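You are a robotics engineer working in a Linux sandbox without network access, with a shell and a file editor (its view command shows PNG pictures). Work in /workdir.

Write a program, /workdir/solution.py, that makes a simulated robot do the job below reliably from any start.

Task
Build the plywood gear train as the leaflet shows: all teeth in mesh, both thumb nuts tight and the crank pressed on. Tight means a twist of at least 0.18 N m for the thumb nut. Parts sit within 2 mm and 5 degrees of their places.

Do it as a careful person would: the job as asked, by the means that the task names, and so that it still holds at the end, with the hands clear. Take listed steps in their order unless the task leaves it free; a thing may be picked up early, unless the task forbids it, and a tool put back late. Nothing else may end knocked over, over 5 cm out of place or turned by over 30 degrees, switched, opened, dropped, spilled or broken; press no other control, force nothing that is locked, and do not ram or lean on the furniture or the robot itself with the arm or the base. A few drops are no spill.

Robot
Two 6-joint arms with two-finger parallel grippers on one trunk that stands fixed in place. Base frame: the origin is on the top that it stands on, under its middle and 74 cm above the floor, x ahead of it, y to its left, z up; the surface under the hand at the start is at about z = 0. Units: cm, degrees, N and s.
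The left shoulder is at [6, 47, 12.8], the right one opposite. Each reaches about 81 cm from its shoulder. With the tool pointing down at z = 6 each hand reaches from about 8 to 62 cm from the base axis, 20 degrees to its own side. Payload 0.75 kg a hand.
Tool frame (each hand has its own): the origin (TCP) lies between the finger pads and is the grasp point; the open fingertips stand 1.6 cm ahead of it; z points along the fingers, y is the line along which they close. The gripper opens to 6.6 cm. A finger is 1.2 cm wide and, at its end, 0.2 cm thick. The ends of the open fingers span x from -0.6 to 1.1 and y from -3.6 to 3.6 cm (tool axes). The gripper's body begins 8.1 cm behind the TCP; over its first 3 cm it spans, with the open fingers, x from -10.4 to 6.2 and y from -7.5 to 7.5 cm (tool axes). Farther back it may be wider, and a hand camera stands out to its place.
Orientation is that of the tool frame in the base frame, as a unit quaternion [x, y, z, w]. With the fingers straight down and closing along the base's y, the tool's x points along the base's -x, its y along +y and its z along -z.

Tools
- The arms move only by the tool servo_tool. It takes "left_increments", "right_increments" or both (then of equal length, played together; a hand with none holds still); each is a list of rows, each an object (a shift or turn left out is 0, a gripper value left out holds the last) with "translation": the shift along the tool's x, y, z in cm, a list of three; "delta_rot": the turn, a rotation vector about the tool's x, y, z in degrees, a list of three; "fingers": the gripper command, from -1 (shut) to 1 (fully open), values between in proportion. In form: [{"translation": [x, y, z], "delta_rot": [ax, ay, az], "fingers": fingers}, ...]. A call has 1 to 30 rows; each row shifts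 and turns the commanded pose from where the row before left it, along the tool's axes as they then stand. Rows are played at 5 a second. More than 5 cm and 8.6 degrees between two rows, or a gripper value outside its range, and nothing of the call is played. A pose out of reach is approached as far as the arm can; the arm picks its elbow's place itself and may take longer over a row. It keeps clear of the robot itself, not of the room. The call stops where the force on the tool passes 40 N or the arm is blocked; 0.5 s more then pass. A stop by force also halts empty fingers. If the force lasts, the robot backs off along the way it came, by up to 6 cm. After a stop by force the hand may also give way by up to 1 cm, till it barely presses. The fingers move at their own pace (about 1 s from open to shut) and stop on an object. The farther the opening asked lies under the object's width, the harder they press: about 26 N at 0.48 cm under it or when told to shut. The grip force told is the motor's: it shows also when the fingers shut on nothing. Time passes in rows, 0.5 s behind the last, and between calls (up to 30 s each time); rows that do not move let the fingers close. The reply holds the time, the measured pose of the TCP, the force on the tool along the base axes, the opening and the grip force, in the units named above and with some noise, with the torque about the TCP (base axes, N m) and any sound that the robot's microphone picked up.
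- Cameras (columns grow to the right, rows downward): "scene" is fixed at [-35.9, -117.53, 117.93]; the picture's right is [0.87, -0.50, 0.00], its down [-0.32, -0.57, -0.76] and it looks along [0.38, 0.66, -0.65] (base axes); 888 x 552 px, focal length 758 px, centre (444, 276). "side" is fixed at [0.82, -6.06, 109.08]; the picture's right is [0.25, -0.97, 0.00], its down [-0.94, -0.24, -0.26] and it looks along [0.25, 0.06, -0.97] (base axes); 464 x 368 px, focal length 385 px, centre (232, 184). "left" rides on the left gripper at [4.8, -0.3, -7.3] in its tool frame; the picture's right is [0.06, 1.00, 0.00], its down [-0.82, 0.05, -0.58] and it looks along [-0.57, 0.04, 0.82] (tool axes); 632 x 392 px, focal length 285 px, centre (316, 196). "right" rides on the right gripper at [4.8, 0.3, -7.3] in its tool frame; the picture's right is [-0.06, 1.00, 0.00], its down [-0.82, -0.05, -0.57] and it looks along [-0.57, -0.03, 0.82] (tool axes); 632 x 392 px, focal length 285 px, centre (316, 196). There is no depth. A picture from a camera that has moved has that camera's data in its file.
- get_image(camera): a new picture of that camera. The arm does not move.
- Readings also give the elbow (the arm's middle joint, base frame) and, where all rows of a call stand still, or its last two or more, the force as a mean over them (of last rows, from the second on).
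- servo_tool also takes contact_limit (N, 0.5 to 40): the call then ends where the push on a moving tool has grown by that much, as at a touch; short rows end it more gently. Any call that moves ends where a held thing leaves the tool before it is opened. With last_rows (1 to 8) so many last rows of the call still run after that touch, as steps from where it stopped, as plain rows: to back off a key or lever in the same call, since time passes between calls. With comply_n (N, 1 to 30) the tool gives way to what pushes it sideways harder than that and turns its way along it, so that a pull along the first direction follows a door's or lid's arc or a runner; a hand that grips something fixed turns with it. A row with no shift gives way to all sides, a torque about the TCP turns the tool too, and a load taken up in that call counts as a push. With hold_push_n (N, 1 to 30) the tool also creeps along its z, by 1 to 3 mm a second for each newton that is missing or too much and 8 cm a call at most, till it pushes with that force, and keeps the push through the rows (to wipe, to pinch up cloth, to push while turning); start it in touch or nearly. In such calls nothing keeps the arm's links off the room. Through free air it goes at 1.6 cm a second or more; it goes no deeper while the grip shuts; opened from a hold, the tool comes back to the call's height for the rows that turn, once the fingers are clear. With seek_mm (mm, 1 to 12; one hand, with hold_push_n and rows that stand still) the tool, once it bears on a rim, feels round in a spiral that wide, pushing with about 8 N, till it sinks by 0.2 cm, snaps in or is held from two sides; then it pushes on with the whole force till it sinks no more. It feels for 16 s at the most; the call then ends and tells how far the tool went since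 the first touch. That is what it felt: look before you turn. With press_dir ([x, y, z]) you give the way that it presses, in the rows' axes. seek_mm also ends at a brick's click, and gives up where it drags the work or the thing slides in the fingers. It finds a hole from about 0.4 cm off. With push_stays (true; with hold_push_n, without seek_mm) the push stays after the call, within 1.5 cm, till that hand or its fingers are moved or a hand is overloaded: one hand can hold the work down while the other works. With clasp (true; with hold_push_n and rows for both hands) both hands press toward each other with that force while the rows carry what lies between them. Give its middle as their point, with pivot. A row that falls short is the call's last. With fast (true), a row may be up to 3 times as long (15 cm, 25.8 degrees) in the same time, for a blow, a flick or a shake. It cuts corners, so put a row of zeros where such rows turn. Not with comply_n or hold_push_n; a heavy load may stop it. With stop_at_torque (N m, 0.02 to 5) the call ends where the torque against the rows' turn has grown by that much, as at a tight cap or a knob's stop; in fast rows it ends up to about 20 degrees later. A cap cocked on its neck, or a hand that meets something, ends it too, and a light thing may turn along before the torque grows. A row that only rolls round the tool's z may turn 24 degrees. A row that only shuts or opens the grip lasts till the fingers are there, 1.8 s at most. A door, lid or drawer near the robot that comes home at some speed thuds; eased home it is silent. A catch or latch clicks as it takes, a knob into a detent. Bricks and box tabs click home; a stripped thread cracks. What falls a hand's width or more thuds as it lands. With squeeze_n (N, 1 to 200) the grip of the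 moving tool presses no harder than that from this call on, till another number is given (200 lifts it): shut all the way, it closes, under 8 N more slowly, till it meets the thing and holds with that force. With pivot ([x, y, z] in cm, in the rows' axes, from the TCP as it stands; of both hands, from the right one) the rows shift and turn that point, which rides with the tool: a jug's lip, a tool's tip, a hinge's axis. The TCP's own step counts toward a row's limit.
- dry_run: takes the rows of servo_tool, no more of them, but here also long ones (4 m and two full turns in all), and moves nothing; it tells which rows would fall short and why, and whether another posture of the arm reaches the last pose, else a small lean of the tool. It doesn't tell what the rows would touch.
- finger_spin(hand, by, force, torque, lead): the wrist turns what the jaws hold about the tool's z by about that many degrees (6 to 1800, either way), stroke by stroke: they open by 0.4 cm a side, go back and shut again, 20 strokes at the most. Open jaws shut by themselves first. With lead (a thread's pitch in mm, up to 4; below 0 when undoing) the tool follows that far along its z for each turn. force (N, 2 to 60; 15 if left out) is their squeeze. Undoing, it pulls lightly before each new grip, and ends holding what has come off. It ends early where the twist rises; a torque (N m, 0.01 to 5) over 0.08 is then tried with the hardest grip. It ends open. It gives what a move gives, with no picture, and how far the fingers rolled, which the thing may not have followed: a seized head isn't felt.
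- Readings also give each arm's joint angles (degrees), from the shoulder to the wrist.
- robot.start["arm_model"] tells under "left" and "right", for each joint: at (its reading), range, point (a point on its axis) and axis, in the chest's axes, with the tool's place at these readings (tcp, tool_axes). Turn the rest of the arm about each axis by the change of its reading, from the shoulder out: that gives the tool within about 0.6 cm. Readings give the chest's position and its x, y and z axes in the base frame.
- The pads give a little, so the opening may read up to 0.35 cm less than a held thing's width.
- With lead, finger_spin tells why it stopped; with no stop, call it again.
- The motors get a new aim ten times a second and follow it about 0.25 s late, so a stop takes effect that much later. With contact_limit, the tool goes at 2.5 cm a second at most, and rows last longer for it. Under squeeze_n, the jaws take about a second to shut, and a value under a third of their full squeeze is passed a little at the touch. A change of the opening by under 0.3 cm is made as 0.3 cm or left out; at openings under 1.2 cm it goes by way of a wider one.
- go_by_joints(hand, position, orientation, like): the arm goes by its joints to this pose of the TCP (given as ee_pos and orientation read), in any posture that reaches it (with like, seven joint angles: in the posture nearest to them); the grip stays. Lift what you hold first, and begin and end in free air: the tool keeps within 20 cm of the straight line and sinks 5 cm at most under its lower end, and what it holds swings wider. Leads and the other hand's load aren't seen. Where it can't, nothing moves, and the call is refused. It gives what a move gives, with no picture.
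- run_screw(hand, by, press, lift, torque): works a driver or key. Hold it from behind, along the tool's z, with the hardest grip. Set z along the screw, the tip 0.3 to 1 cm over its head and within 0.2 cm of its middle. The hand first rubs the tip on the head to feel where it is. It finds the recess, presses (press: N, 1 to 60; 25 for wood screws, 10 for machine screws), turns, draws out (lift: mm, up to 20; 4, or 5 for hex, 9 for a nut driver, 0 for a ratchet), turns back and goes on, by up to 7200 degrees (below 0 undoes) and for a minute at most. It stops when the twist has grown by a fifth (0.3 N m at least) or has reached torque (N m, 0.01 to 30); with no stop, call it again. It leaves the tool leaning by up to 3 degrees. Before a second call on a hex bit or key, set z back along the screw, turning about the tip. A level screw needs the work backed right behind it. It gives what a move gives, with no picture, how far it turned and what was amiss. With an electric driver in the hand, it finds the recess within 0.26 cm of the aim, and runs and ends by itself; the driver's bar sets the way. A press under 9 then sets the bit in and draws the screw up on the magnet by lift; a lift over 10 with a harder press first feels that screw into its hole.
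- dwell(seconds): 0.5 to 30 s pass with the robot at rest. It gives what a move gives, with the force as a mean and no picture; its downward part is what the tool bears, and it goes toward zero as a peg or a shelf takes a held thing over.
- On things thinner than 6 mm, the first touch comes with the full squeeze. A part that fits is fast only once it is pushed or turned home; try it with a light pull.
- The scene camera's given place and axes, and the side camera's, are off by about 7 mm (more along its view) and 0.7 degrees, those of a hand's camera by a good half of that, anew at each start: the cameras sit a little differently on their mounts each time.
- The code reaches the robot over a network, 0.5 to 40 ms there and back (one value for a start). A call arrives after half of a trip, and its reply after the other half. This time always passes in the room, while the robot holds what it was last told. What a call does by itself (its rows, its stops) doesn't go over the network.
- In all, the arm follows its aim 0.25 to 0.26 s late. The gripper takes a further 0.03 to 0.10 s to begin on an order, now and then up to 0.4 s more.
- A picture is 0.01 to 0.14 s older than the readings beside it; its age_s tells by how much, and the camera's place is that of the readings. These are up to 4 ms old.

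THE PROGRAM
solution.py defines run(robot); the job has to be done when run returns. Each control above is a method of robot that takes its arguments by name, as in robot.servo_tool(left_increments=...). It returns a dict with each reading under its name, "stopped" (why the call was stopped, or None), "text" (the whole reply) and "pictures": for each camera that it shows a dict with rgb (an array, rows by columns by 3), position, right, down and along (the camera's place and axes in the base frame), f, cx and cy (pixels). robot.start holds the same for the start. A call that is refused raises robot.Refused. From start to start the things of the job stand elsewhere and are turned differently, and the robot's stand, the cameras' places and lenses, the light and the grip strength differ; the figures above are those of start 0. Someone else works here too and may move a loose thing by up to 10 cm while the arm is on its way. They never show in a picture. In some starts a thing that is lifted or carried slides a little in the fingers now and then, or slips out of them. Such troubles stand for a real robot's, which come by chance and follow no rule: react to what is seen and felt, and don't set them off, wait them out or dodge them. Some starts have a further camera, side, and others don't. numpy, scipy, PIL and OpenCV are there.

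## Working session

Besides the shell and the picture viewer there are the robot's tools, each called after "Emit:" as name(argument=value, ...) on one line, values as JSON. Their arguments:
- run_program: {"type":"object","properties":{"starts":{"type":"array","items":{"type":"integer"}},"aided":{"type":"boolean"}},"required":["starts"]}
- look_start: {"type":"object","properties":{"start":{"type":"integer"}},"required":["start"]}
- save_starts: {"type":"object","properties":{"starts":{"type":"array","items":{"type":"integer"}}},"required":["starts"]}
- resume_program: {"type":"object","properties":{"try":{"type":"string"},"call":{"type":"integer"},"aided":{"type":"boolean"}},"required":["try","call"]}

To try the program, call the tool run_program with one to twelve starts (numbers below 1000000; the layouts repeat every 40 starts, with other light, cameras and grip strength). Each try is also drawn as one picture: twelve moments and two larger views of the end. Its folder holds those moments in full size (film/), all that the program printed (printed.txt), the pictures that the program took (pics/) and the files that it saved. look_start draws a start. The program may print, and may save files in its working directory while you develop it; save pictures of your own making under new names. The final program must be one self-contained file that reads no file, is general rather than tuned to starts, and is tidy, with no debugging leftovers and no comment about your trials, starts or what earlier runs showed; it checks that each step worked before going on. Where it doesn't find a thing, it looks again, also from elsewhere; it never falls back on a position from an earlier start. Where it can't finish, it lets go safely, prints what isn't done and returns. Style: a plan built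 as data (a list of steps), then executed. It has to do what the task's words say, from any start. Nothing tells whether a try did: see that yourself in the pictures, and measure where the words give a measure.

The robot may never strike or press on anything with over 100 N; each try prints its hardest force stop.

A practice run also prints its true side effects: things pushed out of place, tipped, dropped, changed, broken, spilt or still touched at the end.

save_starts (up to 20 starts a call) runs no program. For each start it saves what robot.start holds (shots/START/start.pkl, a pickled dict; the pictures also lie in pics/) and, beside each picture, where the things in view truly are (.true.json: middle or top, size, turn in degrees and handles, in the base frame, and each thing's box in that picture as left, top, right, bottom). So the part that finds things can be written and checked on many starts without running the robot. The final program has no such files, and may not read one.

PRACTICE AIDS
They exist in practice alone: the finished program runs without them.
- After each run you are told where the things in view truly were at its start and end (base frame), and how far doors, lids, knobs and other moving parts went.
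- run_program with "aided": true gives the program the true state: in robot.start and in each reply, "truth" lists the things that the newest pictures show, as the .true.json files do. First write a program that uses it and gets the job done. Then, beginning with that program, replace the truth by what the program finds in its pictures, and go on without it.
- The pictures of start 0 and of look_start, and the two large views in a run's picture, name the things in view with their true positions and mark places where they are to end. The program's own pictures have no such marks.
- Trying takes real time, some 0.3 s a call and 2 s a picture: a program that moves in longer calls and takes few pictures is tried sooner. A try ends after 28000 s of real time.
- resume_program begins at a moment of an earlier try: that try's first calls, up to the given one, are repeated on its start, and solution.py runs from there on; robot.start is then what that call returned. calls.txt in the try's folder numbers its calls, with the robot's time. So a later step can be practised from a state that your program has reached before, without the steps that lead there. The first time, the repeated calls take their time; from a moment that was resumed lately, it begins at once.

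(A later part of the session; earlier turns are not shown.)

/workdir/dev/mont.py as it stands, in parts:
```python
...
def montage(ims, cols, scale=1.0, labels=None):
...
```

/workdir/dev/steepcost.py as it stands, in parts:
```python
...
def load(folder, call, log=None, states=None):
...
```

View /workdir/runs/059_start289/film.png

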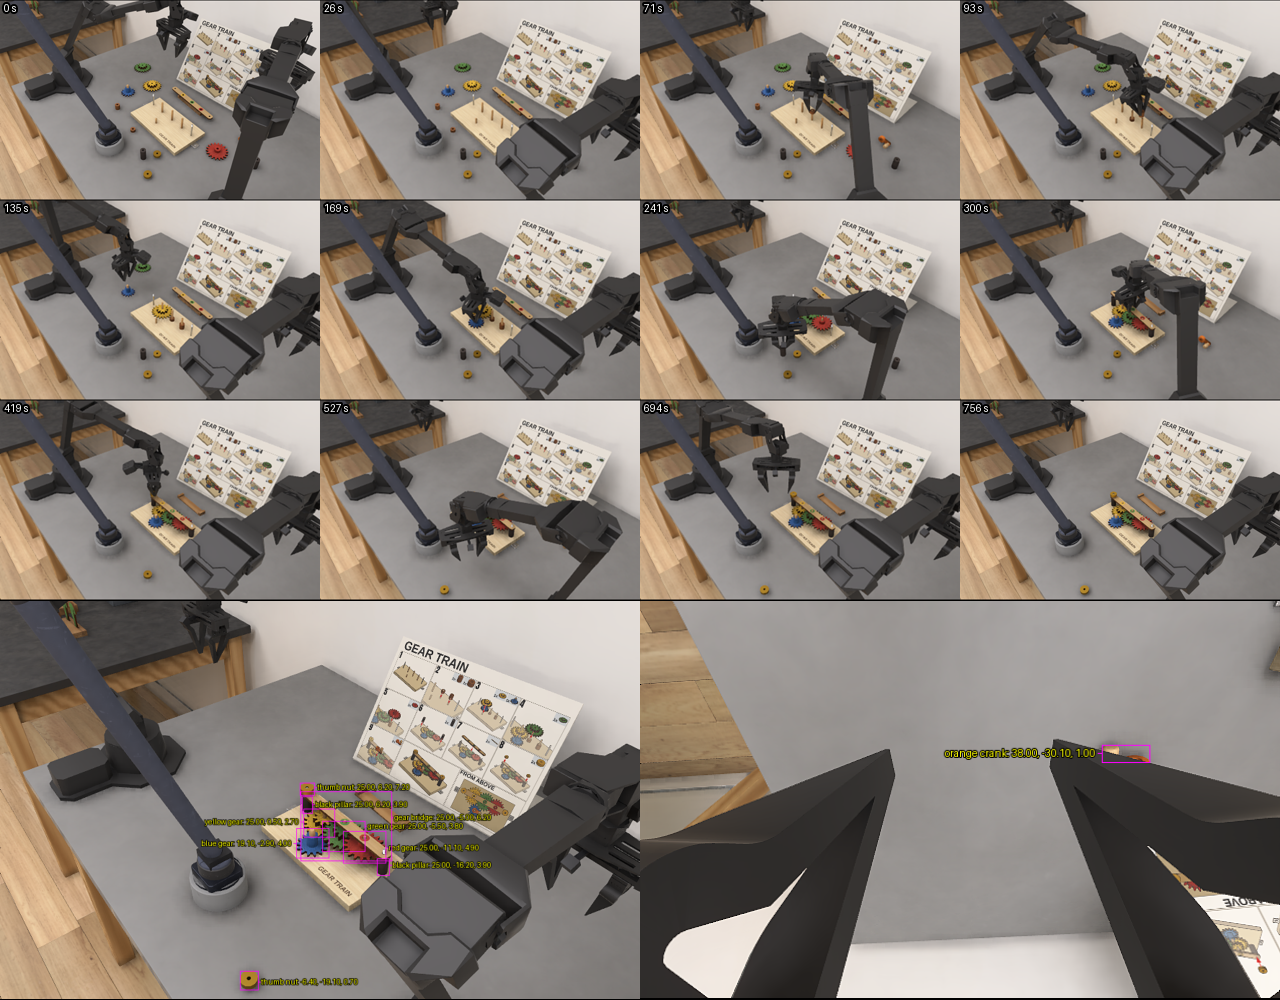

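```bash
cd /workdir; cat src/p4_bench.py; ls runs/059_start289/pics | tail -70 | tr '\n' ' '
```

```text
from p3_arm import *

# ---------------------------------------------------------------- what lies where

NEEDED = {"pillar": 2, "thumb nut": 2}


class Bench:
    """What the cameras have shown of the plate, the leaflet and the parts."""

    def __init__(self):
        self.plate = self.leaflet = self.rest = None
        self.noted, self.loose, self.mounted = [], [], []
        self.stirred = set()  # kinds of which a loose part has been moved, and so may have fallen

    def obstacles(self, but=None):
        solids = FIXTURES + [item for part in self.loose + self.mounted if part is not but for item in part.solids]
        for body, pose in ((PLATE + PLATE_TABS, self.plate), (LEAFLET, self.leaflet), (BRIDGE_REST, self.rest)):
            solids += placed(body, pose) if pose is not None else []
        return solids

    def find_plate(self, shots):
        """Finds the plate from each arm's shots, and with it how each hand is misread."""
        sights, guesses = [], [list(plate_guesses(list(map(arm.view_of, shots[arm])))) for arm in shots]
        for arm, tried in zip(shots, (guesses, guesses[::-1])):
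            for shot, guess in product(shots[arm], sum(tried, [])):
                if sights and sights[-1][1] is shot.reading:
                    continue
                tip = frame(shot.reading[:3, 3])
                model = inv(tip) @ guess
                fit = Fit(arm.view_of(shot), [(PLATE, model, False)], tip, [2, 2, 0.7, 4, 4, 4], (40, 24, 12, 6, 3))
                DEBUG("plate0", fit.view, fit, None)  # DEV
                if fit.support > 0.7 and fit.count > 380:
                    sights.append((arm, shot.reading, fit.pose @ model, fit.covariance))
        if {sight[0] for sight in sights} != set(shots):
            return
        first = sights[0][2]
        plate = frame((*first[:2, 3], PLATE_TOP), turn(Z, heading(first[:3, 0])))
        # What the turned wrists do not explain is an error in the plate's place.
        rows, errors, weights = [np.diag([0.15] * 3 + [20] * 6)], [np.zeros(9)], np.r_[[3] * 3, [120] * 3]
        for arm, reading, seen, _ in sights:
            row = np.zeros((6, 9))
            row[:2, :2], row[:, 2] = np.eye(2), np.r_[cross(Z, reading[:3, 3] - plate[:3, 3]), Z]
            column = 3 + 3 * list(shots).index(arm)
            row[3:, column:column + 3] = Posture(arm.shoulder, reading).wrist_axes
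            rows.append(row * weights[:, None])
            errors.append(difference(plate @ inv(seen) @ reading, reading) * weights)
        x, y, yaw = np.linalg.lstsq(np.vstack(rows), np.concatenate(errors), rcond=None)[0][:3]
        self.plate = nudged(plate, np.array([-x, -y, 0, 0, 0, -yaw]))
        for arm, reading, seen, covariance in sights:
            arm.misreading.learn(reading, self.plate @ inv(seen) @ reading, covariance)

    def find_leaflet(self, views):
        patch = find_patch(views, "paper", 0, 3, 42, but=placed(PLATE[:1], self.plate))
        if patch is not None:
            self.leaflet = patch @ frame((-1.5, 0, 0))

    def locate(self, arm, shot):
        """The view of a shot, set right by the plate and what is mounted on it if enough of them shows."""
        view, tool = arm.view_of(shot), arm.true_pose(shot.reading)
        tip, held = frame(tool[:3, 3]), placed(arm.held.kind.body, tool @ arm.hold) if arm.held else []
        model = [(PLATE, inv(tip) @ self.plate, False)]
        model += [(part.kind.body, inv(tip) @ part.pose, 0 < part.kind.period < 360) for part in self.mounted]
        fit = Fit(view, model, tip, [0.4, 0.4, 0.4, 1, 1, 1], (14, 7, 3), held)
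        if fit.support < 0.65:
            wider = [Fit(view, model, shifted(tip, 0.7 * way), [0.5, 0.5, 0.4, 1.5, 1.5, 2.5], (24, 12, 6, 3), held)
                     for way in (X, Y, -X, -Y)]
            fit = max([fit] + [other for other in wider if other.support > 0.78], key=lambda other: other.merit)
        DEBUG("locate", view, fit, None)  # DEV
        if fit.support < 0.5 or fit.count < 50:
            return view
        LOG('  locate', fit.count, round(fit.support, 2), difference(tip, fit.pose) * [1, 1, 1, 57, 57, 57], np.degrees(fit.spins[abs(fit.spins) > 0.002]))  # DEV
        for part, spin in zip(self.mounted, fit.spins[1:]):
            if length(part.pose[:3, 3] - view.eye) < 24:
                part.pose = spun(part.pose, np.degrees(spin))
        correction = tip @ inv(fit.pose)
        arm.misreading.learn(shot.reading, correction @ tool, fit.covariance)
        return view.seen_from(correction @ view.pose)

    def ground(self, view, pixel, height):
        """Where a mark so high above the plate or the table lies."""
        point = view.on_level(pixel, PLATE_TOP + height)
        if PLATE[0].room(carry(inv(self.plate), [point]) * (1, 1, 0) - Z * 0.5)[0] < 0:
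            return point
        return view.on_level(pixel, height)

    def guesses(self, view, kind, pixel, area):
        """The poses worth trying for a part whose first mark is a patch in the picture."""
        colours, marks = zip(*kind.marks)
        steps = np.arange(-7, 8) * 0.08 * np.sqrt(kind.patch) / 2
        shifts = np.array([(x, y, 0) for x in steps for y in steps])
        for rest in kind.rests + kind.spills * (kind in self.stirred):
            point = self.ground(view, pixel, carry(rest, marks[0])[2])
            local = carry(inv(view.pose), point)
            size = area * local[2] ** 3 / length(local) / view.f ** 2 / kind.patch
            if not (0.3 < size < 2.0 and -4 < point[0] < 68 and abs(point[1]) < 64 and length(local) < 60):
                continue
            if hidden(np.array([point, (*point[:2], PLATE_TOP + 0.3)]), view.eye, self.backdrop(), 0.1).any():
                continue
            spins = np.arange(0, (kind.period or 1) if stance(rest) else 360, 4.5 if stance(rest) or marks[1:] else 20)
            poses = [frame(axes=turn(Z, spin)) @ rest for spin in spins]
            poses = [shifted(pose, point - carry(pose, marks[0])) for pose in poses]
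            points = np.array([carry(pose, marks) for pose in poses])[:, None] + shifts[:, None]
            scores = np.mean([view.vote(points[:, :, k], colour) for k, colour in enumerate(colours)], axis=0)
            scores -= 0.05 * np.linalg.norm(shifts, axis=1)
            best = scores.max(1)
            for k in np.argsort(-best) if len(spins) < 20 else np.argsort(-best)[:9:3]:
                if best[k] > 0.12:
                    yield shifted(poses[k], shifts[scores[k].argmax()])

    def backdrop(self):
        """Solids whose colours could be taken for a loose part's."""
        solids = FIXTURES + placed(PLATE[1:], self.plate) + [item for part in self.mounted for item in part.solids]
        return solids + (placed(LEAFLET, shifted(self.leaflet, X)) if self.leaflet is not None else [])

    def propped(self, kind, fits, best):
        """The best of some fits, or a clearly better one in which a part that may have fallen lies askew."""
        if kind not in self.stirred or best.support > 0.8:
            return best
        starts = [fit.pose for fit in sorted(fits, key=lambda fit: -fit.merit)[:4]]
        tips = [np.zeros(6), *(np.r_[0.6 * Z, 0.2 * axis] for axis in (X, Y, -X, -Y))]
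        fits = [fit_body(best.view, kind.body, nudged(pose, tip), [1, 1, 1, 10, 10, 8], (12, 8, 5, 3), best.blockers)
                for pose, tip in product(starts, tips)]
        fits = [fit for fit in fits if abs(Part(kind, fit.pose).floor - Part(kind, best.pose).floor) < 0.6]
        return max([best] + fits, key=lambda fit: fit.merit * (1.3 if fit is best else 1))

    def sightings(self, view, kinds):
        """What looks like loose parts of these kinds in a view. Where two kinds suit, both are trusted less."""
        found, blockers = [], placed(PLATE, self.plate) + [item for part in self.mounted for item in part.solids]
        for kind in kinds:
            for pixel, area in view.blobs(kind.marks[0][0]):
                fits = []
                for guess in self.guesses(view, kind, pixel, area):
                    reach = int(np.clip(0.9 * view.f / length(guess[:3, 3] - view.eye), 5, 16))
                    fits.append(fit_body(view, kind.body, guess, [0.8, 0.8, 0.25, 1, 1, 8], (reach, 4), blockers))
                if fits:
                    best = self.propped(kind, fits, max(fits, key=lambda fit: fit.merit))
                    fit = fit_body(view, kind.body, best.pose, [0.5, 0.5, 0.15, 0.7, 0.7, 5], (4, 3), blockers)
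                    DEBUG('sight', view, fit, kind)  # DEV
                    if convincing(fit):
                        found.append(Part(kind, fit.pose, fit.support - length(fit.pose[:3, 3] - view.eye) / 100))
        rivals = [max((other.trust for other in found if other.kind is not part.kind and overlap(part, other)),
                      default=-1) for part in found]
        return [replace(part, trust=part.trust - 1.5 * max(0, rival + 0.2 - part.trust))
                for part, rival in zip(found, rivals)]

    def tumbles(self, part):
        """The other ways in which a part might lie at its place."""
        mark = part.kind.marks[0][1]
        middle = carry(part.pose, mark) * (1, 1, 0) + Z * PLATE_TOP * (part.floor > 1.5)
        for rest, spin in product(part.kind.rests + part.kind.spills, range(0, 360, 24)):
            pose = frame(axes=turn(Z, spin)) @ rest
            yield shifted(pose, middle - carry(pose, mark) * (1, 1, 0))

    def refit(self, view, part):
        """Looks for a loose part close to where it is thought to lie. Returns whether it is there."""
        kind, blockers = part.kind, self.obstacles(but=part)[len(FIXTURES):]
        blockers = [(solid, pose) for solid, pose in blockers if length(pose[:3, 3] - part.pose[:3, 3]) < 15]
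        poses = [spun(part.pose, spin) for spin in wrap(np.arange(0, kind.period % 360 or 1, 6), kind.period or 360)]
        slack, reaches = [0.8, 0.8, 0.3, 1, 1, 5], (20, 10, 4)
        fits = [fit_body(view, kind.body, pose, slack, reaches, blockers) for pose in poses]
        if not any(map(convincing, fits)):
            fits += [fit_body(view, kind.body, shifted(pose, 0.7 * way), slack, reaches, blockers)
                     for pose, way in product(poses, (X, Y, -X, -Y))]
        best = max(fits, key=lambda fit: fit.merit)
        if kind in self.stirred and kind.spills:
            fits += [fit_body(view, kind.body, pose, [0.8, 0.8, 0.3, 2, 2, 10], reaches, blockers)
                     for pose in self.tumbles(part)]
        best = self.propped(kind, fits, max(fits, key=lambda fit: fit.merit * (1.15 if fit is best else 1)))
        fit = fit_body(view, kind.body, best.pose, [0.4, 0.4, 0.3, 1, 1, 4], (5, 3), blockers)
        DEBUG("refit", view, fit, kind)  # DEV
        LOG('  refit', stance(fit.pose), fit.count, round(fit.support, 2), difference(fit.pose, part.pose) * [1, 1, 1, 57, 57, 57], fit.pose[:3, 3])  # DEV
        if not convincing(fit) or abs(Part(kind, fit.pose).floor - part.floor) > 0.8:
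            return False
        swapped = kind.reversible and fit.pose[:3, 2] @ part.pose[:3, 2] < -0.5
        part.pose = fit.pose @ kind.end_for_end if swapped else fit.pose
        return True

    def inspect(self, view, kind, seat):
        """The pose of a part that sits at or above its seat, or None if the view does not show it there."""
        others = [part for part in self.mounted if part.kind is not kind or apart(part.pose, seat)[0] > 3]
        blockers = placed(PLATE, self.plate) + [item for part in others for item in part.solids]
        spins = wrap(np.arange(0, kind.period % 360 or 1, 9), kind.period or 360)
        fits = [fit_body(view, kind.body, shifted(spun(seat, spin), rise * Z), [0.08, 0.08, 0.4, 1, 1, 6], (10, 5, 3),
                         blockers) for rise in (0, 0.6, 1.2) for spin in spins]
        fit = max(fits, key=lambda fit: fit.support)
        DEBUG("inspect", view, fit, kind)  # DEV
        LOG('  inspect', fit.count, round(fit.support, 2), difference(fit.pose, seat) * [1, 1, 1, 57, 57, 57])  # DEV
        return fit.pose if fit.support > 0.58 and fit.count > 25 else None

    def wanted(self):
        """How many parts of each kind are yet to be mounted."""
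        counts = {kind: NEEDED.get(name, 1) - sum(part.kind is kind for part in self.mounted)
                  for name, kind in KINDS.items()}
        return {kind: count for kind, count in counts.items() if count > 0}

    def missing(self):
        """The kinds of which fewer parts have been seen well than are wanted."""
        seen = [part.kind for part in self.loose if part.trust > 0.2]
        return [kind for kind, count in self.wanted().items() if seen.count(kind) < count]

    def register(self, view):
        """Takes note of the loose parts in a view."""
        self.noted += self.sightings(view, self.wanted())
        self.sort_out()

    def sort_out(self):
        """Takes the best seen of all that was noted to be the loose parts, as far as they have room."""
        wanted, self.loose = self.wanted(), []
        for part in sorted(self.noted, key=lambda part: -part.trust - 0.04 * part.kind.radius):
            if wanted.get(part.kind) and not any(overlap(part, other) for other in self.loose):
                wanted[part.kind] -= 1
                self.loose.append(part)
                if part.kind.name == "bridge" and (self.rest is None or abs(part.floor - 1.4) < 0.3):
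                    self.rest = part.pose

    def lay(self, part):
        """Takes note of a part that a hand has let go."""
        self.noted.append(replace(part, trust=1.0))
        self.sort_out()

    def add_mounted(self, part):
        self.forget(part)
        self.mounted.append(part)
        self.stirred.discard(part.kind)

    def forget(self, part):
        """Strikes out all sightings of a part at its place."""
        self.stirred.add(part.kind)
        self.noted = [other for other in self.noted if not (other.kind is part.kind and overlap(part, other))]
        self.loose = [other for other in self.loose if other in self.noted]


def plate_guesses(views):
    """The two likeliest poses of the plate, going by its colour."""
    tried = []
    for _ in range(2):
        patch = find_patch(views, "plate", PLATE_TOP, 15.4, 27, but=tried)
        if patch is not None:
            guess = patch @ frame((2.5, -0.5, 0))
            tried = placed(PLATE[:1], guess)
            yield guess


def convincing(fit):
    return fit.count > 22 and fit.support > (0.6 if fit.count < 100 else 0.5)


def overlap(part, other):
    """Whether two parts would lie in each other."""
    for a, b in ((part, other), (other, part)):
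        middle = carry(b.pose, [b.kind.marks[0][1]])
        for solid, pose in a.solids:
            level = middle * (1, 1, 0) + Z * carry(pose, Z * np.mean(solid.span))[2]
            if solid.room(carry(inv(pose), level))[0] < 0.7:
                return True
    return False
432_right.json 432_right.png 435_right.json 435_right.png 437_right.json 437_right.png 439_right.json 439_right.png 441_right.json 441_right.png 443_right.json 443_right.png 449_right.json 449_right.png 451_right.json 451_right.png 458_right.json 458_right.png 460_right.json 460_right.png 462_right.json 462_right.png 468_right.json 468_right.png 470_right.json 470_right.png 473_right.json 473_right.png 475_right.json 475_right.png 482_right.json 482_right.png 484_right.json 484_right.png 487_right.json 487_right.png 495_right.json 495_right.png 498_left.json 498_left.png 505_left.json 505_left.png 507_left.json 507_left.png 511_left.json 511_left.png 513_left.json 513_left.png 515_left.json 515_left.png 517_left.json 517_left.png 519_left.json 519_left.png 521_left.json 521_left.png 523_left.json 523_left.png 525_left.json 525_left.png 527_left.json 527_left.png 529_left.json 529_left.png 531_left.json 531_left.png 533_left.json 533_left.png 538_right.json 538_right.png 
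```

```bash
cd /workdir; ls runs/059_start289/pics | grep png | tail -64 | tr '\n' ' '; python - <<'EOF'
import sys,glob,json,re
sys.path.insert(0,'dev')
from mont import montage
from PIL import Image
import numpy as np
fs=sorted(glob.glob('runs/059_start289/pics/*.png'))[-64:-28]
ims=[np.array(Image.open(f).convert('RGB')) for f in fs]
print(montage.__code__.co_varnames[:montage.__code__.co_argcount])
m=montage(ims,6,0.4,[f.split('/')[-1][:9]+' '+str(np.round(json.load(open(f[:-3]+'json'))['position']).astype(int)) for f in fs])
print(type(m))
EOF
cat dev/mont.py
```

```text
258_right.png 265_right.png 267_right.png 270_right.png 276_right.png 278_right.png 281_right.png 283_right.png 291_right.png 295_right.png 297_right.png 300_right.png 303_right.png 305_right.png 311_right.png 318_left.png 320_left.png 331_left.png 333_left.png 337_left.png 341_left.png 344_left.png 411_left.png 414_right.png 422_right.png 424_right.png 426_right.png 428_right.png 430_right.png 432_right.png 435_right.png 437_right.png 439_right.png 441_right.png 443_right.png 449_right.png 451_right.png 458_right.png 460_right.png 462_right.png 468_right.png 470_right.png 473_right.png 475_right.png 482_right.png 484_right.png 487_right.png 495_right.png 498_left.png 505_left.png 507_left.png 511_left.png 513_left.png 515_left.png 517_left.png 519_left.png 521_left.png 523_left.png 525_left.png 527_left.png 529_left.png 531_left.png 533_left.png 538_right.png ('ims', 'cols', 'scale', 'labels')
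<class 'numpy.ndarray'>
import sys, cv2, numpy as np
def montage(ims, cols, scale=1.0, labels=None):
    ims=[cv2.resize(i,None,fx=scale,fy=scale,interpolation=cv2.INTER_AREA if scale<1 else cv2.INTER_CUBIC) for i in ims]
    h=max(i.shape[0] for i in ims); w=max(i.shape[1] for i in ims)
    rows=(len(ims)+cols-1)//cols
    M=np.zeros((rows*h,cols*w,3),np.uint8)
    for k,i in enumerate(ims):
        r,c=divmod(k,cols)
        M[r*h:r*h+i.shape[0],c*w:c*w+i.shape[1]]=i
        if labels: 
            cv2.putText(M,str(labels[k]),(c*w+4,r*h+16),0,0.5,(0,0,0),3)
            cv2.putText(M,str(labels[k]),(c*w+4,r*h+16),0,0.5,(0,255,255),1)
    return M
if __name__=='__main__':
    out,cols,scale=sys.argv[1],int(sys.argv[2]),float(sys.argv[3])
    fs=sys.argv[4:]
    cv2.imwrite(out,montage([cv2.imread(f) for f in fs],cols,scale,[f.replace('pics/','').replace('.png','')[-22:] for f in fs]))
```

```bash
cd /workdir; python - <<'EOF'
import glob,json,numpy as np
P={}
for s in range(40):
    for f in glob.glob(f'shots/{s}/pics/*.true.json')+glob.glob(f'shots/{s}/*.true.json'):
        t=json.load(open(f))
        items=t if isinstance(t,list) else t.get('things',t)
        for it in items:
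            if 'middle' in it: P[(s,it['name'],round(it['middle'][0]),round(it['middle'][1]))]=it['middle']
print(len(P))
A=[(k,v) for k,v in P.items() if 'leaflet' not in k[1]]
for k,v in sorted(A,key=lambda kv:kv[1][0])[:25]: print(k[:2],v)
xs=np.array([v for k,v in A]); print(xs.min(0),xs.max(0))
print(set(k[1] for k in P))
EOF
```

```text
0Traceback (most recent call last):
  File "<stdin>", line 12, in <module>
    return umr_minimum(a, axis, None, out, keepdims, initial, where)
ValueError: zero-size array to reduction operation minimum which has no identity
```

```bash
cd /workdir; ls shots shots/0 shots/0/* | head -30; f=$(find shots/0 -name '*.true.json' | head -1); echo $f; head -c 600 $f; python - <<'EOF'
import sys,glob,json,re,cv2
sys.path.insert(0,'dev')
from mont import montage
import numpy as np
fs=sorted(glob.glob('runs/059_start289/pics/*.png'))[-41:-16]
ims=[cv2.imread(f) for f in fs]
cv2.imwrite('tmp/m.png',montage(ims,5,0.45,[f.split('/')[-1][:5]+' '+str(np.round(json.load(open(f[:-3]+'json'))['position']).astype(int)) for f in fs]))
EOF
```

```text
shots/0/start.pkl

shots:
0
1
10
100
101
102
103
104
105
106
107
108
109
11
110
111
112
113
114
115
116
117
118
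119
12
120
121
shots/0/pics/000_side.true.json
{"time_s": 0.0, "things": [{"name": "short spacer", "centre": [28.4, 14.0, 0.6], "size": [2.0, 2.0, 1.1], "yaw": 21.0, "tilt": 0, "foot_top_z": [0.0, 1.1], "box": [186, 172, 194, 180]}, {"name": "tall spacer", "centre": [28.4, 27.4, 1.1], "size": [2.0, 2.0, 2.2], "yaw": -133.0, "tilt": 0, "foot_top_z": [0.0, 2.2], "box": [142, 160, 151, 168]}, {"name": "black pillar", "centre": [21.4, -11.8, 2.1], "size": [2.0, 2.0, 4.1], "yaw": -52.0, "tilt": 0, "foot_top_z": [0.0, 4.1], "box": [266, 215, 275, 224]}, {"name": "black pillar", "centre": [16.8, -8.5, 2.1], "size": [2.0, 2.0, 4.1], "yaw": -48.0, 
```

View /workdir/tmp/m.png

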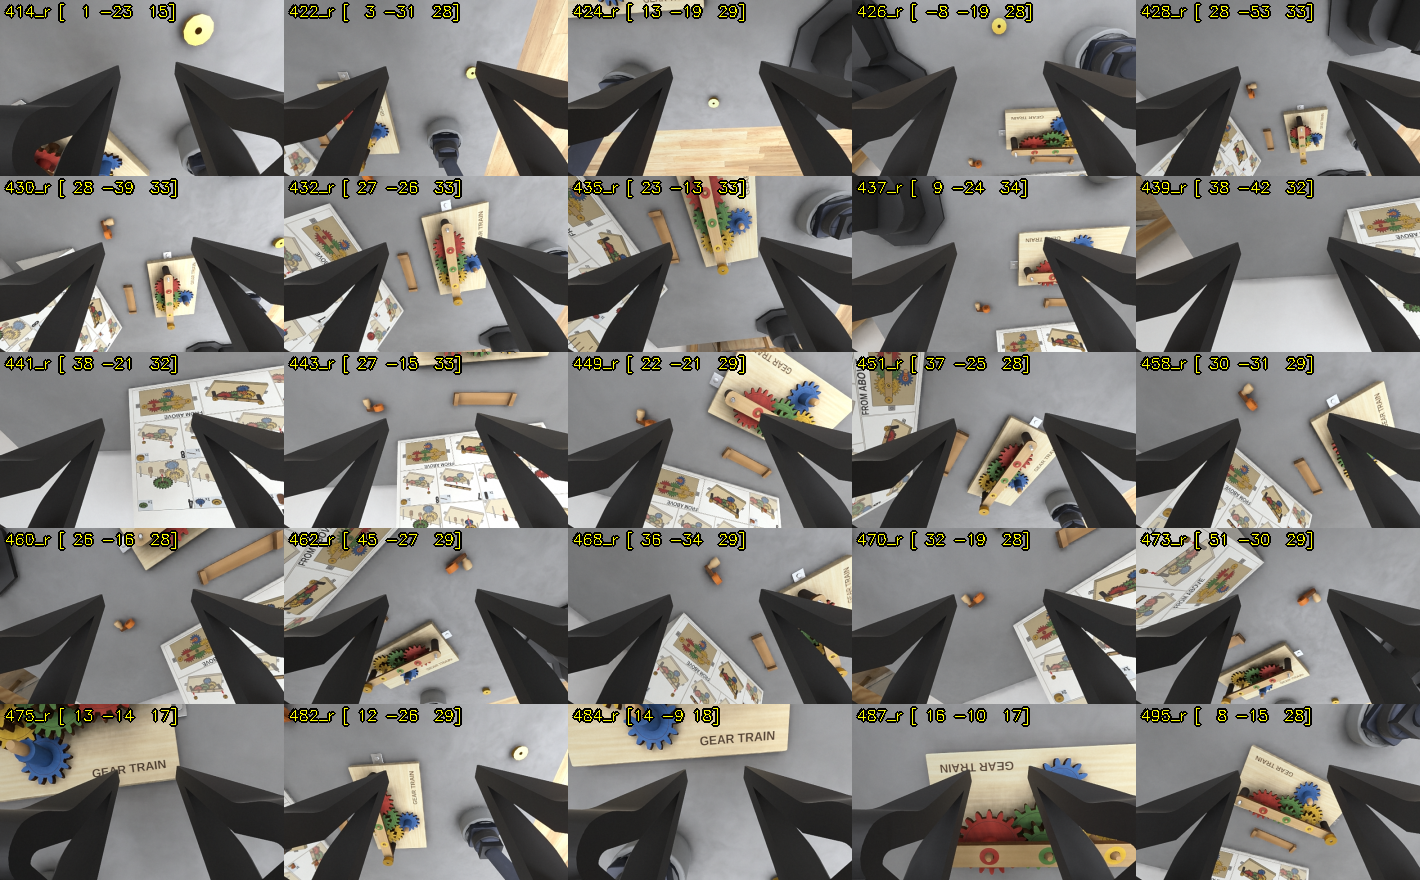

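```bash
cd /workdir; cat runs/059_start289/pics/414_right.json; ls runs/059_start289/pics | grep png | head -16 | tr '\n' ' '; cat src/p1_vision.py | sed -n 1,400p
```

```text
{"position": [0.59, -23.33, 14.53], "right": [-0.9204, 0.3864, -0.0595], "down": [0.2827, 0.763, 0.5813], "along": [0.2701, 0.5182, -0.8115], "f": 284.8, "cx": 316.0, "cy": 196.0, "age_s": 0.022}000_left.png 000_right.png 000_scene.png 000_side.png 004_right.png 006_right.png 008_right.png 011_right.png 013_right.png 017_left.png 020_left.png 022_left.png 024_left.png 027_left.png 032_right.png 034_right.png from p0_geometry import *

# ---------------------------------------------------------------- solids

# Ranges of hue (degrees), saturation and value, with the table top as white and value 1.
COLOURS = {
    "plate": ((36, 75), (0.11, 0.36), (0.65, 9)),
    "wood": ((28, 40), (0.36, 0.60), (0.55, 9)),
    "knob": ((26, 44), (0.22, 0.56), (0.55, 9)),
    "bridge": ((30, 46), (0.28, 0.52), (0.95, 9)),
    "burnt": ((15, 38), (0.42, 1.1), (0.08, 0.80)),
    "brown": ((15, 30), (0.48, 0.72), (0.30, 1.6)),
    "orange": ((17, 32), (0.60, 1.1), (0.45, 9)),
    "yellow": ((38, 58), (0.52, 1.1), (0.40, 9)),
    "brass": ((37, 68), (0.44, 1.1), (0.35, 9)),
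    "sheen": ((45, 68), (0.28, 1.1), (1.0, 9)),
    "green": ((75, 135), (0.26, 1.1), (0.25, 9)),
    "blue": ((195, 235), (0.35, 1.1), (0.25, 9)),
    "red": ((-12, 12), (0.45, 1.1), (0.35, 9)),
    "black": ((-999, 999), (-1, 0.40), (-1, 0.52)),
    "table": ((-999, 999), (-1, 0.14), (0.45, 1.5)),
    "paper": ((-999, 999), (-1, 0.12), (1.3, 9)),
}
GLOSSY = ("yellow", "brass")        # colours that turn to a sheen where they catch the light
PALE = (*GLOSSY, "plate", "paper")  # colours that may be overexposed
# Edges that are told by contrast alone: the inner side is the brighter one, or either is.
BRIGHTER, EITHER = "brighter", "either"
EDGE_TYPES = list(COLOURS) + [BRIGHTER, EITHER]


def likeness(hsv, colour):
    """How well white-balanced HSV values suit a colour, from 0 to 1."""
    hue = np.where(hsv[..., 0] > 300, hsv[..., 0] - 360, hsv[..., 0])
    result = 1.0
    for values, (low, high), soft in zip((hue, hsv[..., 1], hsv[..., 2]), COLOURS[colour], (6, 0.1, 0.2)):
        result = result * np.clip(np.minimum(values - low, high - values) / soft + 0.7, 0, 1)
    return result


def slab(values, target, low, high):
    """The stretch of the lines from values to target that lies between low and high."""
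    ends = (np.array([[low], [high]]) - values) / (target - values + 1e-9)
    return np.maximum(ends.min(0), 0.0), np.minimum(ends.max(0), 1.0)


def bore_edge(middle, radius):
    out = radial(np.linspace(0, 2 * np.pi, 28, endpoint=False))
    return middle + radius * out, cross(Z, out), -out, EITHER


class Solid:
    """A piece of a body. For hiding and touching it counts as an upright cylinder, or as its box if it has one.

    Its method edges(eye) yields points, tangents, outward directions and the type of each edge seen from eye."""

    pose, box, radius, span = np.eye(4), None, 0.0, (0.0, 0.0)

    def hides(self, points, eye, margin):
        start, stop = slab(points[:, 2], eye[2], self.span[0] + 0.03, self.span[1] - 0.03)
        if self.box is None:
            ray = (eye - points)[:, :2]
            nearest = np.clip(-np.sum(points[:, :2] * ray, 1) / (np.sum(ray * ray, 1) + 1e-9), start, stop)
            gap = np.linalg.norm(points[:, :2] + nearest[:, None] * ray, axis=1)
            return (start < stop) & (gap < self.radius + margin)
        for k in (0, 1):
            first, last = slab(points[:, k], eye[k], self.box[0, k] - margin, self.box[1, k] + margin)
            start, stop = np.maximum(start, first), np.minimum(stop, last)
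        return start < stop

    def room(self, points):
        """How clear of the solid the points are. A hand keeps its height well, so room above counts fourfold."""
        if self.box is None:
            beside = np.hypot(points[:, 0], points[:, 1]) - self.radius
        else:
            beside = np.maximum(self.box[0] - points[:, :2], points[:, :2] - self.box[1]).max(1)
        return np.maximum(beside, np.maximum(4 * (points[:, 2] - self.span[1]), self.span[0] - points[:, 2]))


class Lathe(Solid):
    """A convex turned solid; its profile lists (radius, height) from the bottom up."""

    def __init__(self, profile, colour, at=(0, 0), bore=0.0, top=None):
        self.profile, self.colour, self.bore, self.top = np.array(profile, float), colour, bore, top
        self.pose = frame((*at, 0))
        self.radius = self.profile[:, 0].max()
        self.span = self.profile[0, 1], self.profile[-1, 1]
        self.points = self.radius * radial(np.radians(np.arange(0, 360, 30)))

    def edges(self, eye):
        rise = np.diff(self.profile, axis=0)
        normals = np.vstack([[0, -1], unit(np.c_[rise[:, 1], -rise[:, 0]]), [0, 1]])
        for i, (radius, height) in enumerate(self.profile):
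            out = radial(np.linspace(0, 2 * np.pi, int(16 + 24 * radius), endpoint=False))
            points, along = radius * out + height * Z, cross(Z, out)
            below, above = (n[0] * out + n[1] * Z for n in normals[i:i + 2])
            sees_below, sees_above = (np.sum(n * (eye - points), 1) > 0 for n in (below, above))
            rim = sees_below != sees_above
            yield points[rim], along[rim], (below + above)[rim], self.colour
            if self.top and i == len(rise):
                crease = sees_below & sees_above
                yield points[crease], along[crease], out[crease], self.top
        distance, bearing = np.hypot(*eye[:2]) + 1e-9, np.arctan2(eye[1], eye[0])
        for (radius, height), (wider, higher), (n_out, n_up) in zip(self.profile, rise, normals[1:]):
            cosine = (radius - n_up * (eye[2] - height) / n_out) / distance
            if abs(cosine) < 1:
                count = max(1, int(higher / 0.16))
                share = ((np.arange(count) + 0.5) / count)[:, None]
                for out in radial(bearing + np.arccos(cosine) * np.array([-1, 1])):
                    along = np.tile(wider * out + higher * Z, (count, 1))
                    yield radius * out + height * Z + share * along, along, np.tile(out, (count, 1)), self.colour
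        if self.bore and not self.span[0] < eye[2] < self.span[1]:
            yield bore_edge((0, 0, self.span[int(eye[2] > self.span[1])]), self.bore)


class Prism(Solid):
    """A flat solid; its outline runs anticlockwise and its bores are (x, y, radius)."""

    def __init__(self, outline, span, colour, side, bores=(), spacing=0.3, crease=None, rounding=0.0):
        outline = np.c_[np.array(outline, float), np.zeros(len(outline))]
        self.span, self.colour, self.side, self.bores = span, colour, side, bores
        self.crease, self.rounding = crease, rounding
        self.radius = np.linalg.norm(outline, axis=1).max()
        if not 0.9 < np.ptp(outline[:, 0]) / np.ptp(outline[:, 1]) < 1.1:
            self.box = np.array([outline.min(0)[:2], outline.max(0)[:2]])
        points, along = [], []
        for a, b in zip(outline, np.roll(outline, -1, axis=0)):
            count = max(1, int(length(b - a) / spacing))
            points += [a + (b - a) * (k + 0.5) / count for k in range(count)]
            along += [unit(b - a)] * count
        self.points, self.along = np.array(points), np.array(along)
        self.out = cross(self.along, Z)

    def edges(self, eye):
        front = np.sum(self.out * (eye - self.points), 1) > 0
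        for height, face in zip(self.span, (-Z, Z)):
            seen = (eye[2] - height) * face[2] > 0
            points, along, out = (values[front != seen] for values in (self.points + height * Z, self.along, self.out))
            if self.rounding:
                normal = unit(cross(along, eye - points))
                normal *= np.sign(np.sum(normal * (out + face), 1))[:, None]
                points = points + self.rounding * (normal - out - face)
            yield points, along, out + face, self.colour if seen else self.side
            if seen:
                yield self.points[front] + height * Z, self.along[front], self.out[front], self.crease
                yield from (bore_edge((x, y, height), radius) for x, y, radius in self.bores)


class Lines(Solid):
    """Bare edges, each given as (start, end, outward direction, number of points)."""

    def __init__(self, lines, colour):
        self.lines, self.colour = lines, colour

    def edges(self, eye):
        for start, end, out, count in self.lines:
            points = np.linspace(start, end, count + 2)[1:-1]
            yield points, np.tile(end - start, (count, 1)), np.tile(out, (count, 1)), self.colour


def placed(body, pose):
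    return [(solid, pose @ solid.pose) for solid in body]


def hidden(points, eye, solids, margin):
    """For each placed solid, which of the points it hides from the eye."""
    backs = [inv(pose) for _, pose in solids]
    return np.array([solid.hides(carry(back, points), carry(back, eye), margin)
                     for (solid, _), back in zip(solids, backs)], bool).reshape(len(solids), len(points))


# ---------------------------------------------------------------- pictures

def balanced(rgb, white):
    """A white-balanced picture. Channels that are overexposed are made up as they are on pale wood."""
    red, green, blue = cv2.split(rgb.astype(np.float32) / np.float32(white))
    lost = np.clip((rgb.astype(np.float32) - 245) / 8, 0, 1)
    green += lost[..., 1] * np.maximum(1.19 * blue - green, 0) * (blue < green)
    red += lost[..., 0] * np.maximum(1.08 * green - red, 0)
    return cv2.GaussianBlur(cv2.merge([red, green, blue]), (0, 0), 0.6)


class View:
    """A white-balanced picture. Its pose places the camera in the frame that the fits use."""

    def __init__(self, picture, white, pose):
        self.rgb, self.ceiling = balanced(picture["rgb"], white), 255 / white[1]
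        self.f, self.centre = picture["f"], np.array([picture["cx"], picture["cy"]]) - 0.5
        self.pose = pose
        self.clear = np.zeros(self.rgb.shape[:2], np.uint8)
        self.clear[2:-2, 2:-2] = 1

    @property
    def eye(self):
        return self.pose[:3, 3]

    def seen_from(self, pose):
        other = copy.copy(self)
        other.pose = pose
        return other

    def pixels(self, points):
        local = carry(inv(self.pose), points)
        return self.centre + self.f * local[..., :2] / np.maximum(local[..., 2:], 0.2)

    def on_level(self, pixel, height):
        ray = self.pose[:3, :3] @ np.r_[(pixel - self.centre) / self.f, 1]
        return self.eye + ray * (height - self.eye[2]) / min(ray[2], -0.05)

    def cover(self, points):
        """Leaves out the part of the picture that the hull of the points takes up."""
        hull = cv2.convexHull(np.round(self.pixels(points)).astype(np.int32))
        cv2.fillConvexPoly(self.clear, hull, 0)
        cv2.polylines(self.clear, [hull], True, 0, 2)

    def shows(self, pixels):
        spots = np.clip(np.round(pixels).astype(int), 0, np.array(self.clear.shape[::-1]) - 1)
        return self.clear[spots[..., 1], spots[..., 0]] > 0

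    def colours(self, pixels):
        pixels = np.float32(pixels)
        return cv2.remap(self.rgb, pixels[..., 0], pixels[..., 1], cv2.INTER_LINEAR, borderMode=cv2.BORDER_REPLICATE)

    def glare(self, rgb, colour):
        """How well values suit a colour that catches the light, from 0 to 1."""
        overexposed = np.clip(15 * rgb[..., 1] / self.ceiling - 13.4, 0, 1) * (colour in PALE)
        sheen = likeness(cv2.cvtColor(rgb, cv2.COLOR_RGB2HSV), "sheen") if colour in GLOSSY else 0
        return np.maximum(overexposed, sheen)

    def vote(self, points, colour):
        """For a grid of points: up to 0.6 where it has the colour, down to -0.4 where not, 0 where unseen."""
        pixels = self.pixels(points)
        rgb = self.colours(pixels)
        like = np.maximum(likeness(cv2.cvtColor(rgb, cv2.COLOR_RGB2HSV), colour), self.glare(rgb, colour))
        return (like - 0.4) * self.shows(pixels)

    def blobs(self, colour):
        """Middle pixel and area of each patch of a colour, without and with the glare that adjoins it."""
        like, found = likeness(cv2.cvtColor(self.rgb, cv2.COLOR_RGB2HSV), colour), {}
        for values in (like, np.maximum(like, self.glare(self.rgb, colour))):
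            mask = cv2.morphologyEx(np.uint8(values > 0.5), cv2.MORPH_CLOSE, np.ones((3, 3), np.uint8)) & self.clear
            mask = cv2.morphologyEx(mask, cv2.MORPH_OPEN, np.ones((2, 2), np.uint8))
            _, _, stats, middles = cv2.connectedComponentsWithStats(mask)
            found.update((tuple(middle), area) for middle, area in zip(middles[1:], stats[1:, 4]) if area > 12)
        return [(np.array(middle) - 0.5, area) for middle, area in found.items()]

    def edge_strength(self, pixels, normals, types, reach):
        """Along each normal: how much each offset looks like an edge of its type, and where that edge is."""
        offsets = np.arange(-reach - 3, reach + 4)
        spots = pixels[:, None] + offsets[None, :, None] * normals[:, None]
        rgb = self.colours(spots)
        hsv, light = cv2.cvtColor(rgb, cv2.COLOR_RGB2HSV), rgb.mean(2)
        slope = np.linalg.norm(rgb[:, 2:] - rgb[:, :-2], axis=2)
        before, peak, after = slope[:, 1:-3], slope[:, 2:-2], slope[:, 3:-1]
        inner, outer = slice(1, -5), slice(5, -1)
        suits = np.ones_like(peak)
        for index in np.unique(types):
            rows, name = types == index, EDGE_TYPES[index]
            if name in COLOURS:
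                like = likeness(hsv[rows], name)
                inside = np.max([like[:, inner], like[:, :-6], self.glare(rgb[rows, :-6], name)], axis=0)
                suits[rows] = inside * (1 - 0.75 * np.minimum(like[:, outer], like[:, 6:]))
            elif name == BRIGHTER:
                suits[rows] = np.clip(4 * (light[rows, inner] / (light[rows, outer] + 0.02) - 1.03), 0, 1)
        contrast = peak / (light[:, 3:-3] + 0.25)
        clear = self.shows(spots)
        strength = suits * contrast / (contrast + 0.15) * (contrast > 0.04) * (clear[:, inner] & clear[:, outer])
        strength *= (peak >= before) & (peak > after) & (peak >= 0.8 * np.maximum(slope[:, :-4], slope[:, 4:]))
        shift = np.clip(0.5 * (after - before) / (2 * peak - before - after + 1e-6), -0.5, 0.5)
        return strength, offsets[3:-3] + shift

    def outline(self, solids, blockers):
        """The visible edge points of placed solids, their outward normals and types, and whose they are."""
        chunks = [np.zeros((0, 11))]
        for owner, (solid, pose) in enumerate(solids):
            for points, along, out, name in solid.edges(carry(inv(pose), self.eye)):
                if name is None:
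                    continue
                tags = np.tile([EDGE_TYPES.index(name), owner], (len(points), 1))
                chunks.append(np.hstack([carry(pose, points), along @ pose[:3, :3].T, out @ pose[:3, :3].T, tags]))
        table = np.vstack(chunks)
        table = table[self.shows(self.pixels(table[:, :3]))]
        starts = table[:, :3] + 0.12 * unit(self.eye - table[:, :3])
        others = table[:, 10] != np.arange(len(solids))[:, None]
        behind = np.vstack([hidden(starts, self.eye, solids, 0.05) & others, hidden(starts, self.eye, blockers, 0.15)])
        table = table[~behind.any(0)]
        normals = unit(cross(table[:, 3:6], table[:, :3] - self.eye))
        normals *= np.sign(np.sum(normals * table[:, 6:9], 1))[:, None]
        return table[:, :3], normals, table[:, 9].astype(int), table[:, 10].astype(int)


class Fit:
    """Fits the pose of a model to the edges in a view.

    The model is a list of (body, pose in the model, spins): a body that spins may turn about its own z.
    slack is how far the guess may be off: three shifts in cm and three turns in degrees.
    support is the share of the visible outline that lies on edges, count the number of its points that do."""

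    def __init__(self, view, model, guess, slack, reaches=(12, 6, 3), blockers=()):
        self.view, self.model, self.pose, self.blockers = view, model, guess, blockers
        self.spins, self.covariance = np.zeros(len(model)), np.eye(6)
        slack = np.r_[slack[:3], np.radians([*slack[3:], *(4 if spins else 0.001 for _, _, spins in model)])]
        for reach in reaches:
            self.improve(guess, slack, reach)

    @property
    def merit(self):
        return self.count * self.support

    def improve(self, guess, slack, reach):
        view = self.view
        poses = [spun(self.pose @ pose, np.degrees(spin)) for (_, pose, _), spin in zip(self.model, self.spins)]
        solids = [item for (body, _, _), pose in zip(self.model, poses) for item in placed(body, pose)]
        points, normals, types, owners = view.outline(solids, self.blockers)
        self.support, self.count = 0.0, 0
        if len(points) < 8:
            return
        owners = np.array([k for k, (body, _, _) in enumerate(self.model) for _ in body])[owners]
        rows, across = np.arange(len(points)), (normals @ view.pose[:3, :3])[:, :2]
        scale = view.f / carry(inv(view.pose), points)[:, 2] / np.linalg.norm(across, axis=1)
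        pixels, across = view.pixels(points), unit(across)
        strength, offsets = view.edge_strength(pixels, across, types, reach)
        jacobian, axes = np.zeros((len(points), len(slack))), np.array(poses)[owners]
        jacobian[:, :3], jacobian[:, 3:6] = normals, cross(points - self.pose[:3, 3], normals)
        jacobian[rows, 6 + owners] = np.sum(cross(axes[:, :3, 2], points - axes[:, :3, 3]) * normals, 1)
        jacobian *= scale[:, None]
        drift, step = np.r_[difference(self.pose, guess), self.spins], np.zeros(len(slack))
        for width in np.geomspace(0.7 * reach, max(0.18 * reach, 0.6), 6):
            votes = strength * np.exp(-0.5 * ((offsets - (jacobian @ step)[:, None]) / width) ** 2)
            best = votes.argmax(1)
            weighted = jacobian.T * votes[rows, best] / max(width, 1.0) ** 2
            information = weighted @ jacobian + np.diag(slack ** -2.0)
            step = np.linalg.solve(information, weighted @ offsets[rows, best] - drift / slack ** 2)
        self.pose, self.spins = nudged(self.pose, step), self.spins + step[6:]
        self.covariance = np.linalg.inv(information)[:6, :6]
        hits = (strength[rows, best] > 0.12) & (np.abs(offsets[rows, best] - jacobian @ step) < 1.2)
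        self.count, self.support = int(hits.sum()), float(hits.mean())
        self.debug = pixels + across * (jacobian @ step)[:, None], hits  # DEV


def fit_body(view, body, guess, slack, reaches=(12, 6, 3), blockers=()):
    return Fit(view, [(body, np.eye(4), False)], guess, slack, reaches, blockers)


def find_patch(views, colour, level, depth, width, but=()):
    """The level rectangle that best covers a colour and has none of it just before it, or None.

    What lies near the placed solids of but is left out."""
    along, across = np.meshgrid(np.arange(0, 66, 0.5), np.arange(-55, 55, 0.5), indexing="ij")
    grid = np.stack([along, across, np.full_like(along, level)], -1)
    rows, columns = int(2 * depth), int(2 * width)
    kernel = np.vstack([-np.ones((6, columns)), np.ones((rows, columns)), np.zeros((6, columns))])
    best, found = 0.15 * rows * columns, None
    for yaw in range(-21, 22, 3):
        points = grid @ turn(Z, yaw).T
        votes = np.float32(np.clip(sum(view.vote(points, colour) for view in views), -0.5, 1))
        for solid, pose in but:
            votes[solid.room(carry(inv(pose), points.reshape(-1, 3))).reshape(votes.shape) < 4] = -0.5
        scores = cv2.filter2D(votes, -1, kernel, borderType=cv2.BORDER_CONSTANT)
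        if scores.max() > best:
            best, found = scores.max(), frame(points.reshape(-1, 3)[scores.argmax()], turn(Z, yaw))
    return found
```

```bash
cd /workdir; cat > dev/truth.py <<'EOF'
import glob,json,numpy as np
def layout(s):
    out=[]
    for f in sorted(glob.glob(f'/workdir/shots/{s}/pics/*.true.json')):
        for it in json.load(open(f))['things']:
            if not any(o['name']==it['name'] and np.allclose(o['centre'],it['centre'],atol=0.2) for o in out): out.append(it)
    return out
if __name__=='__main__':
    A=[(s,it['name'],it['centre']) for s in range(40) for it in layout(s)]
    print(set(a[1] for a in A))
    B=[a for a in A if a[1] not in ('leaflet',)]
    for a in sorted(B,key=lambda a:a[2][0])[:22]: print(a)
    xs=np.array([a[2] for a in B]); print(xs.min(0),xs.max(0), len(xs))
EOF
python dev/truth.py
```

```text
{'gear bridge', 'black pillar', 'leaflet', 'tall spacer', 'red gear', 'orange crank', 'yellow gear', 'bridge rest', 'green gear', 'blue gear', 'short spacer', 'thumb nut'}
(7, 'green gear', [1.1, 30.9, 0.9])
(21, 'orange crank', [1.3, -23.8, 1.0])
(15, 'red gear', [1.5, -30.0, 0.9])
(34, 'thumb nut', [2.2, -31.5, 0.7])
(9, 'thumb nut', [2.6, -19.1, 0.7])
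(8, 'thumb nut', [4.0, -31.6, 0.7])
(4, 'black pillar', [4.1, -27.5, 2.1])
(14, 'blue gear', [4.5, 18.5, 2.2])
(4, 'green gear', [4.6, 26.7, 0.9])
(29, 'thumb nut', [4.8, -16.4, 0.7])
(0, 'red gear', [5.0, -28.8, 0.9])
(27, 'yellow gear', [5.0, 13.4, 0.9])
(36, 'blue gear', [5.1, 26.4, 2.2])
(25, 'red gear', [5.7, -26.5, 0.9])
(9, 'black pillar', [6.0, -12.2, 2.1])
(22, 'orange crank', [6.1, -10.3, 1.0])
(10, 'orange crank', [6.3, -22.6, 1.0])
(29, 'blue gear', [6.7, 16.6, 2.2])
(13, 'short spacer', [6.8, 24.9, 0.6])
(20, 'short spacer', [7.0, 10.9, 0.6])
(15, 'yellow gear', [7.3, 14.7, 0.9])
(31, 'green gear', [7.6, 25.1, 0.9])
[  1.1 -56.8   0.6] [59.9 52.5  2.2] 518
```

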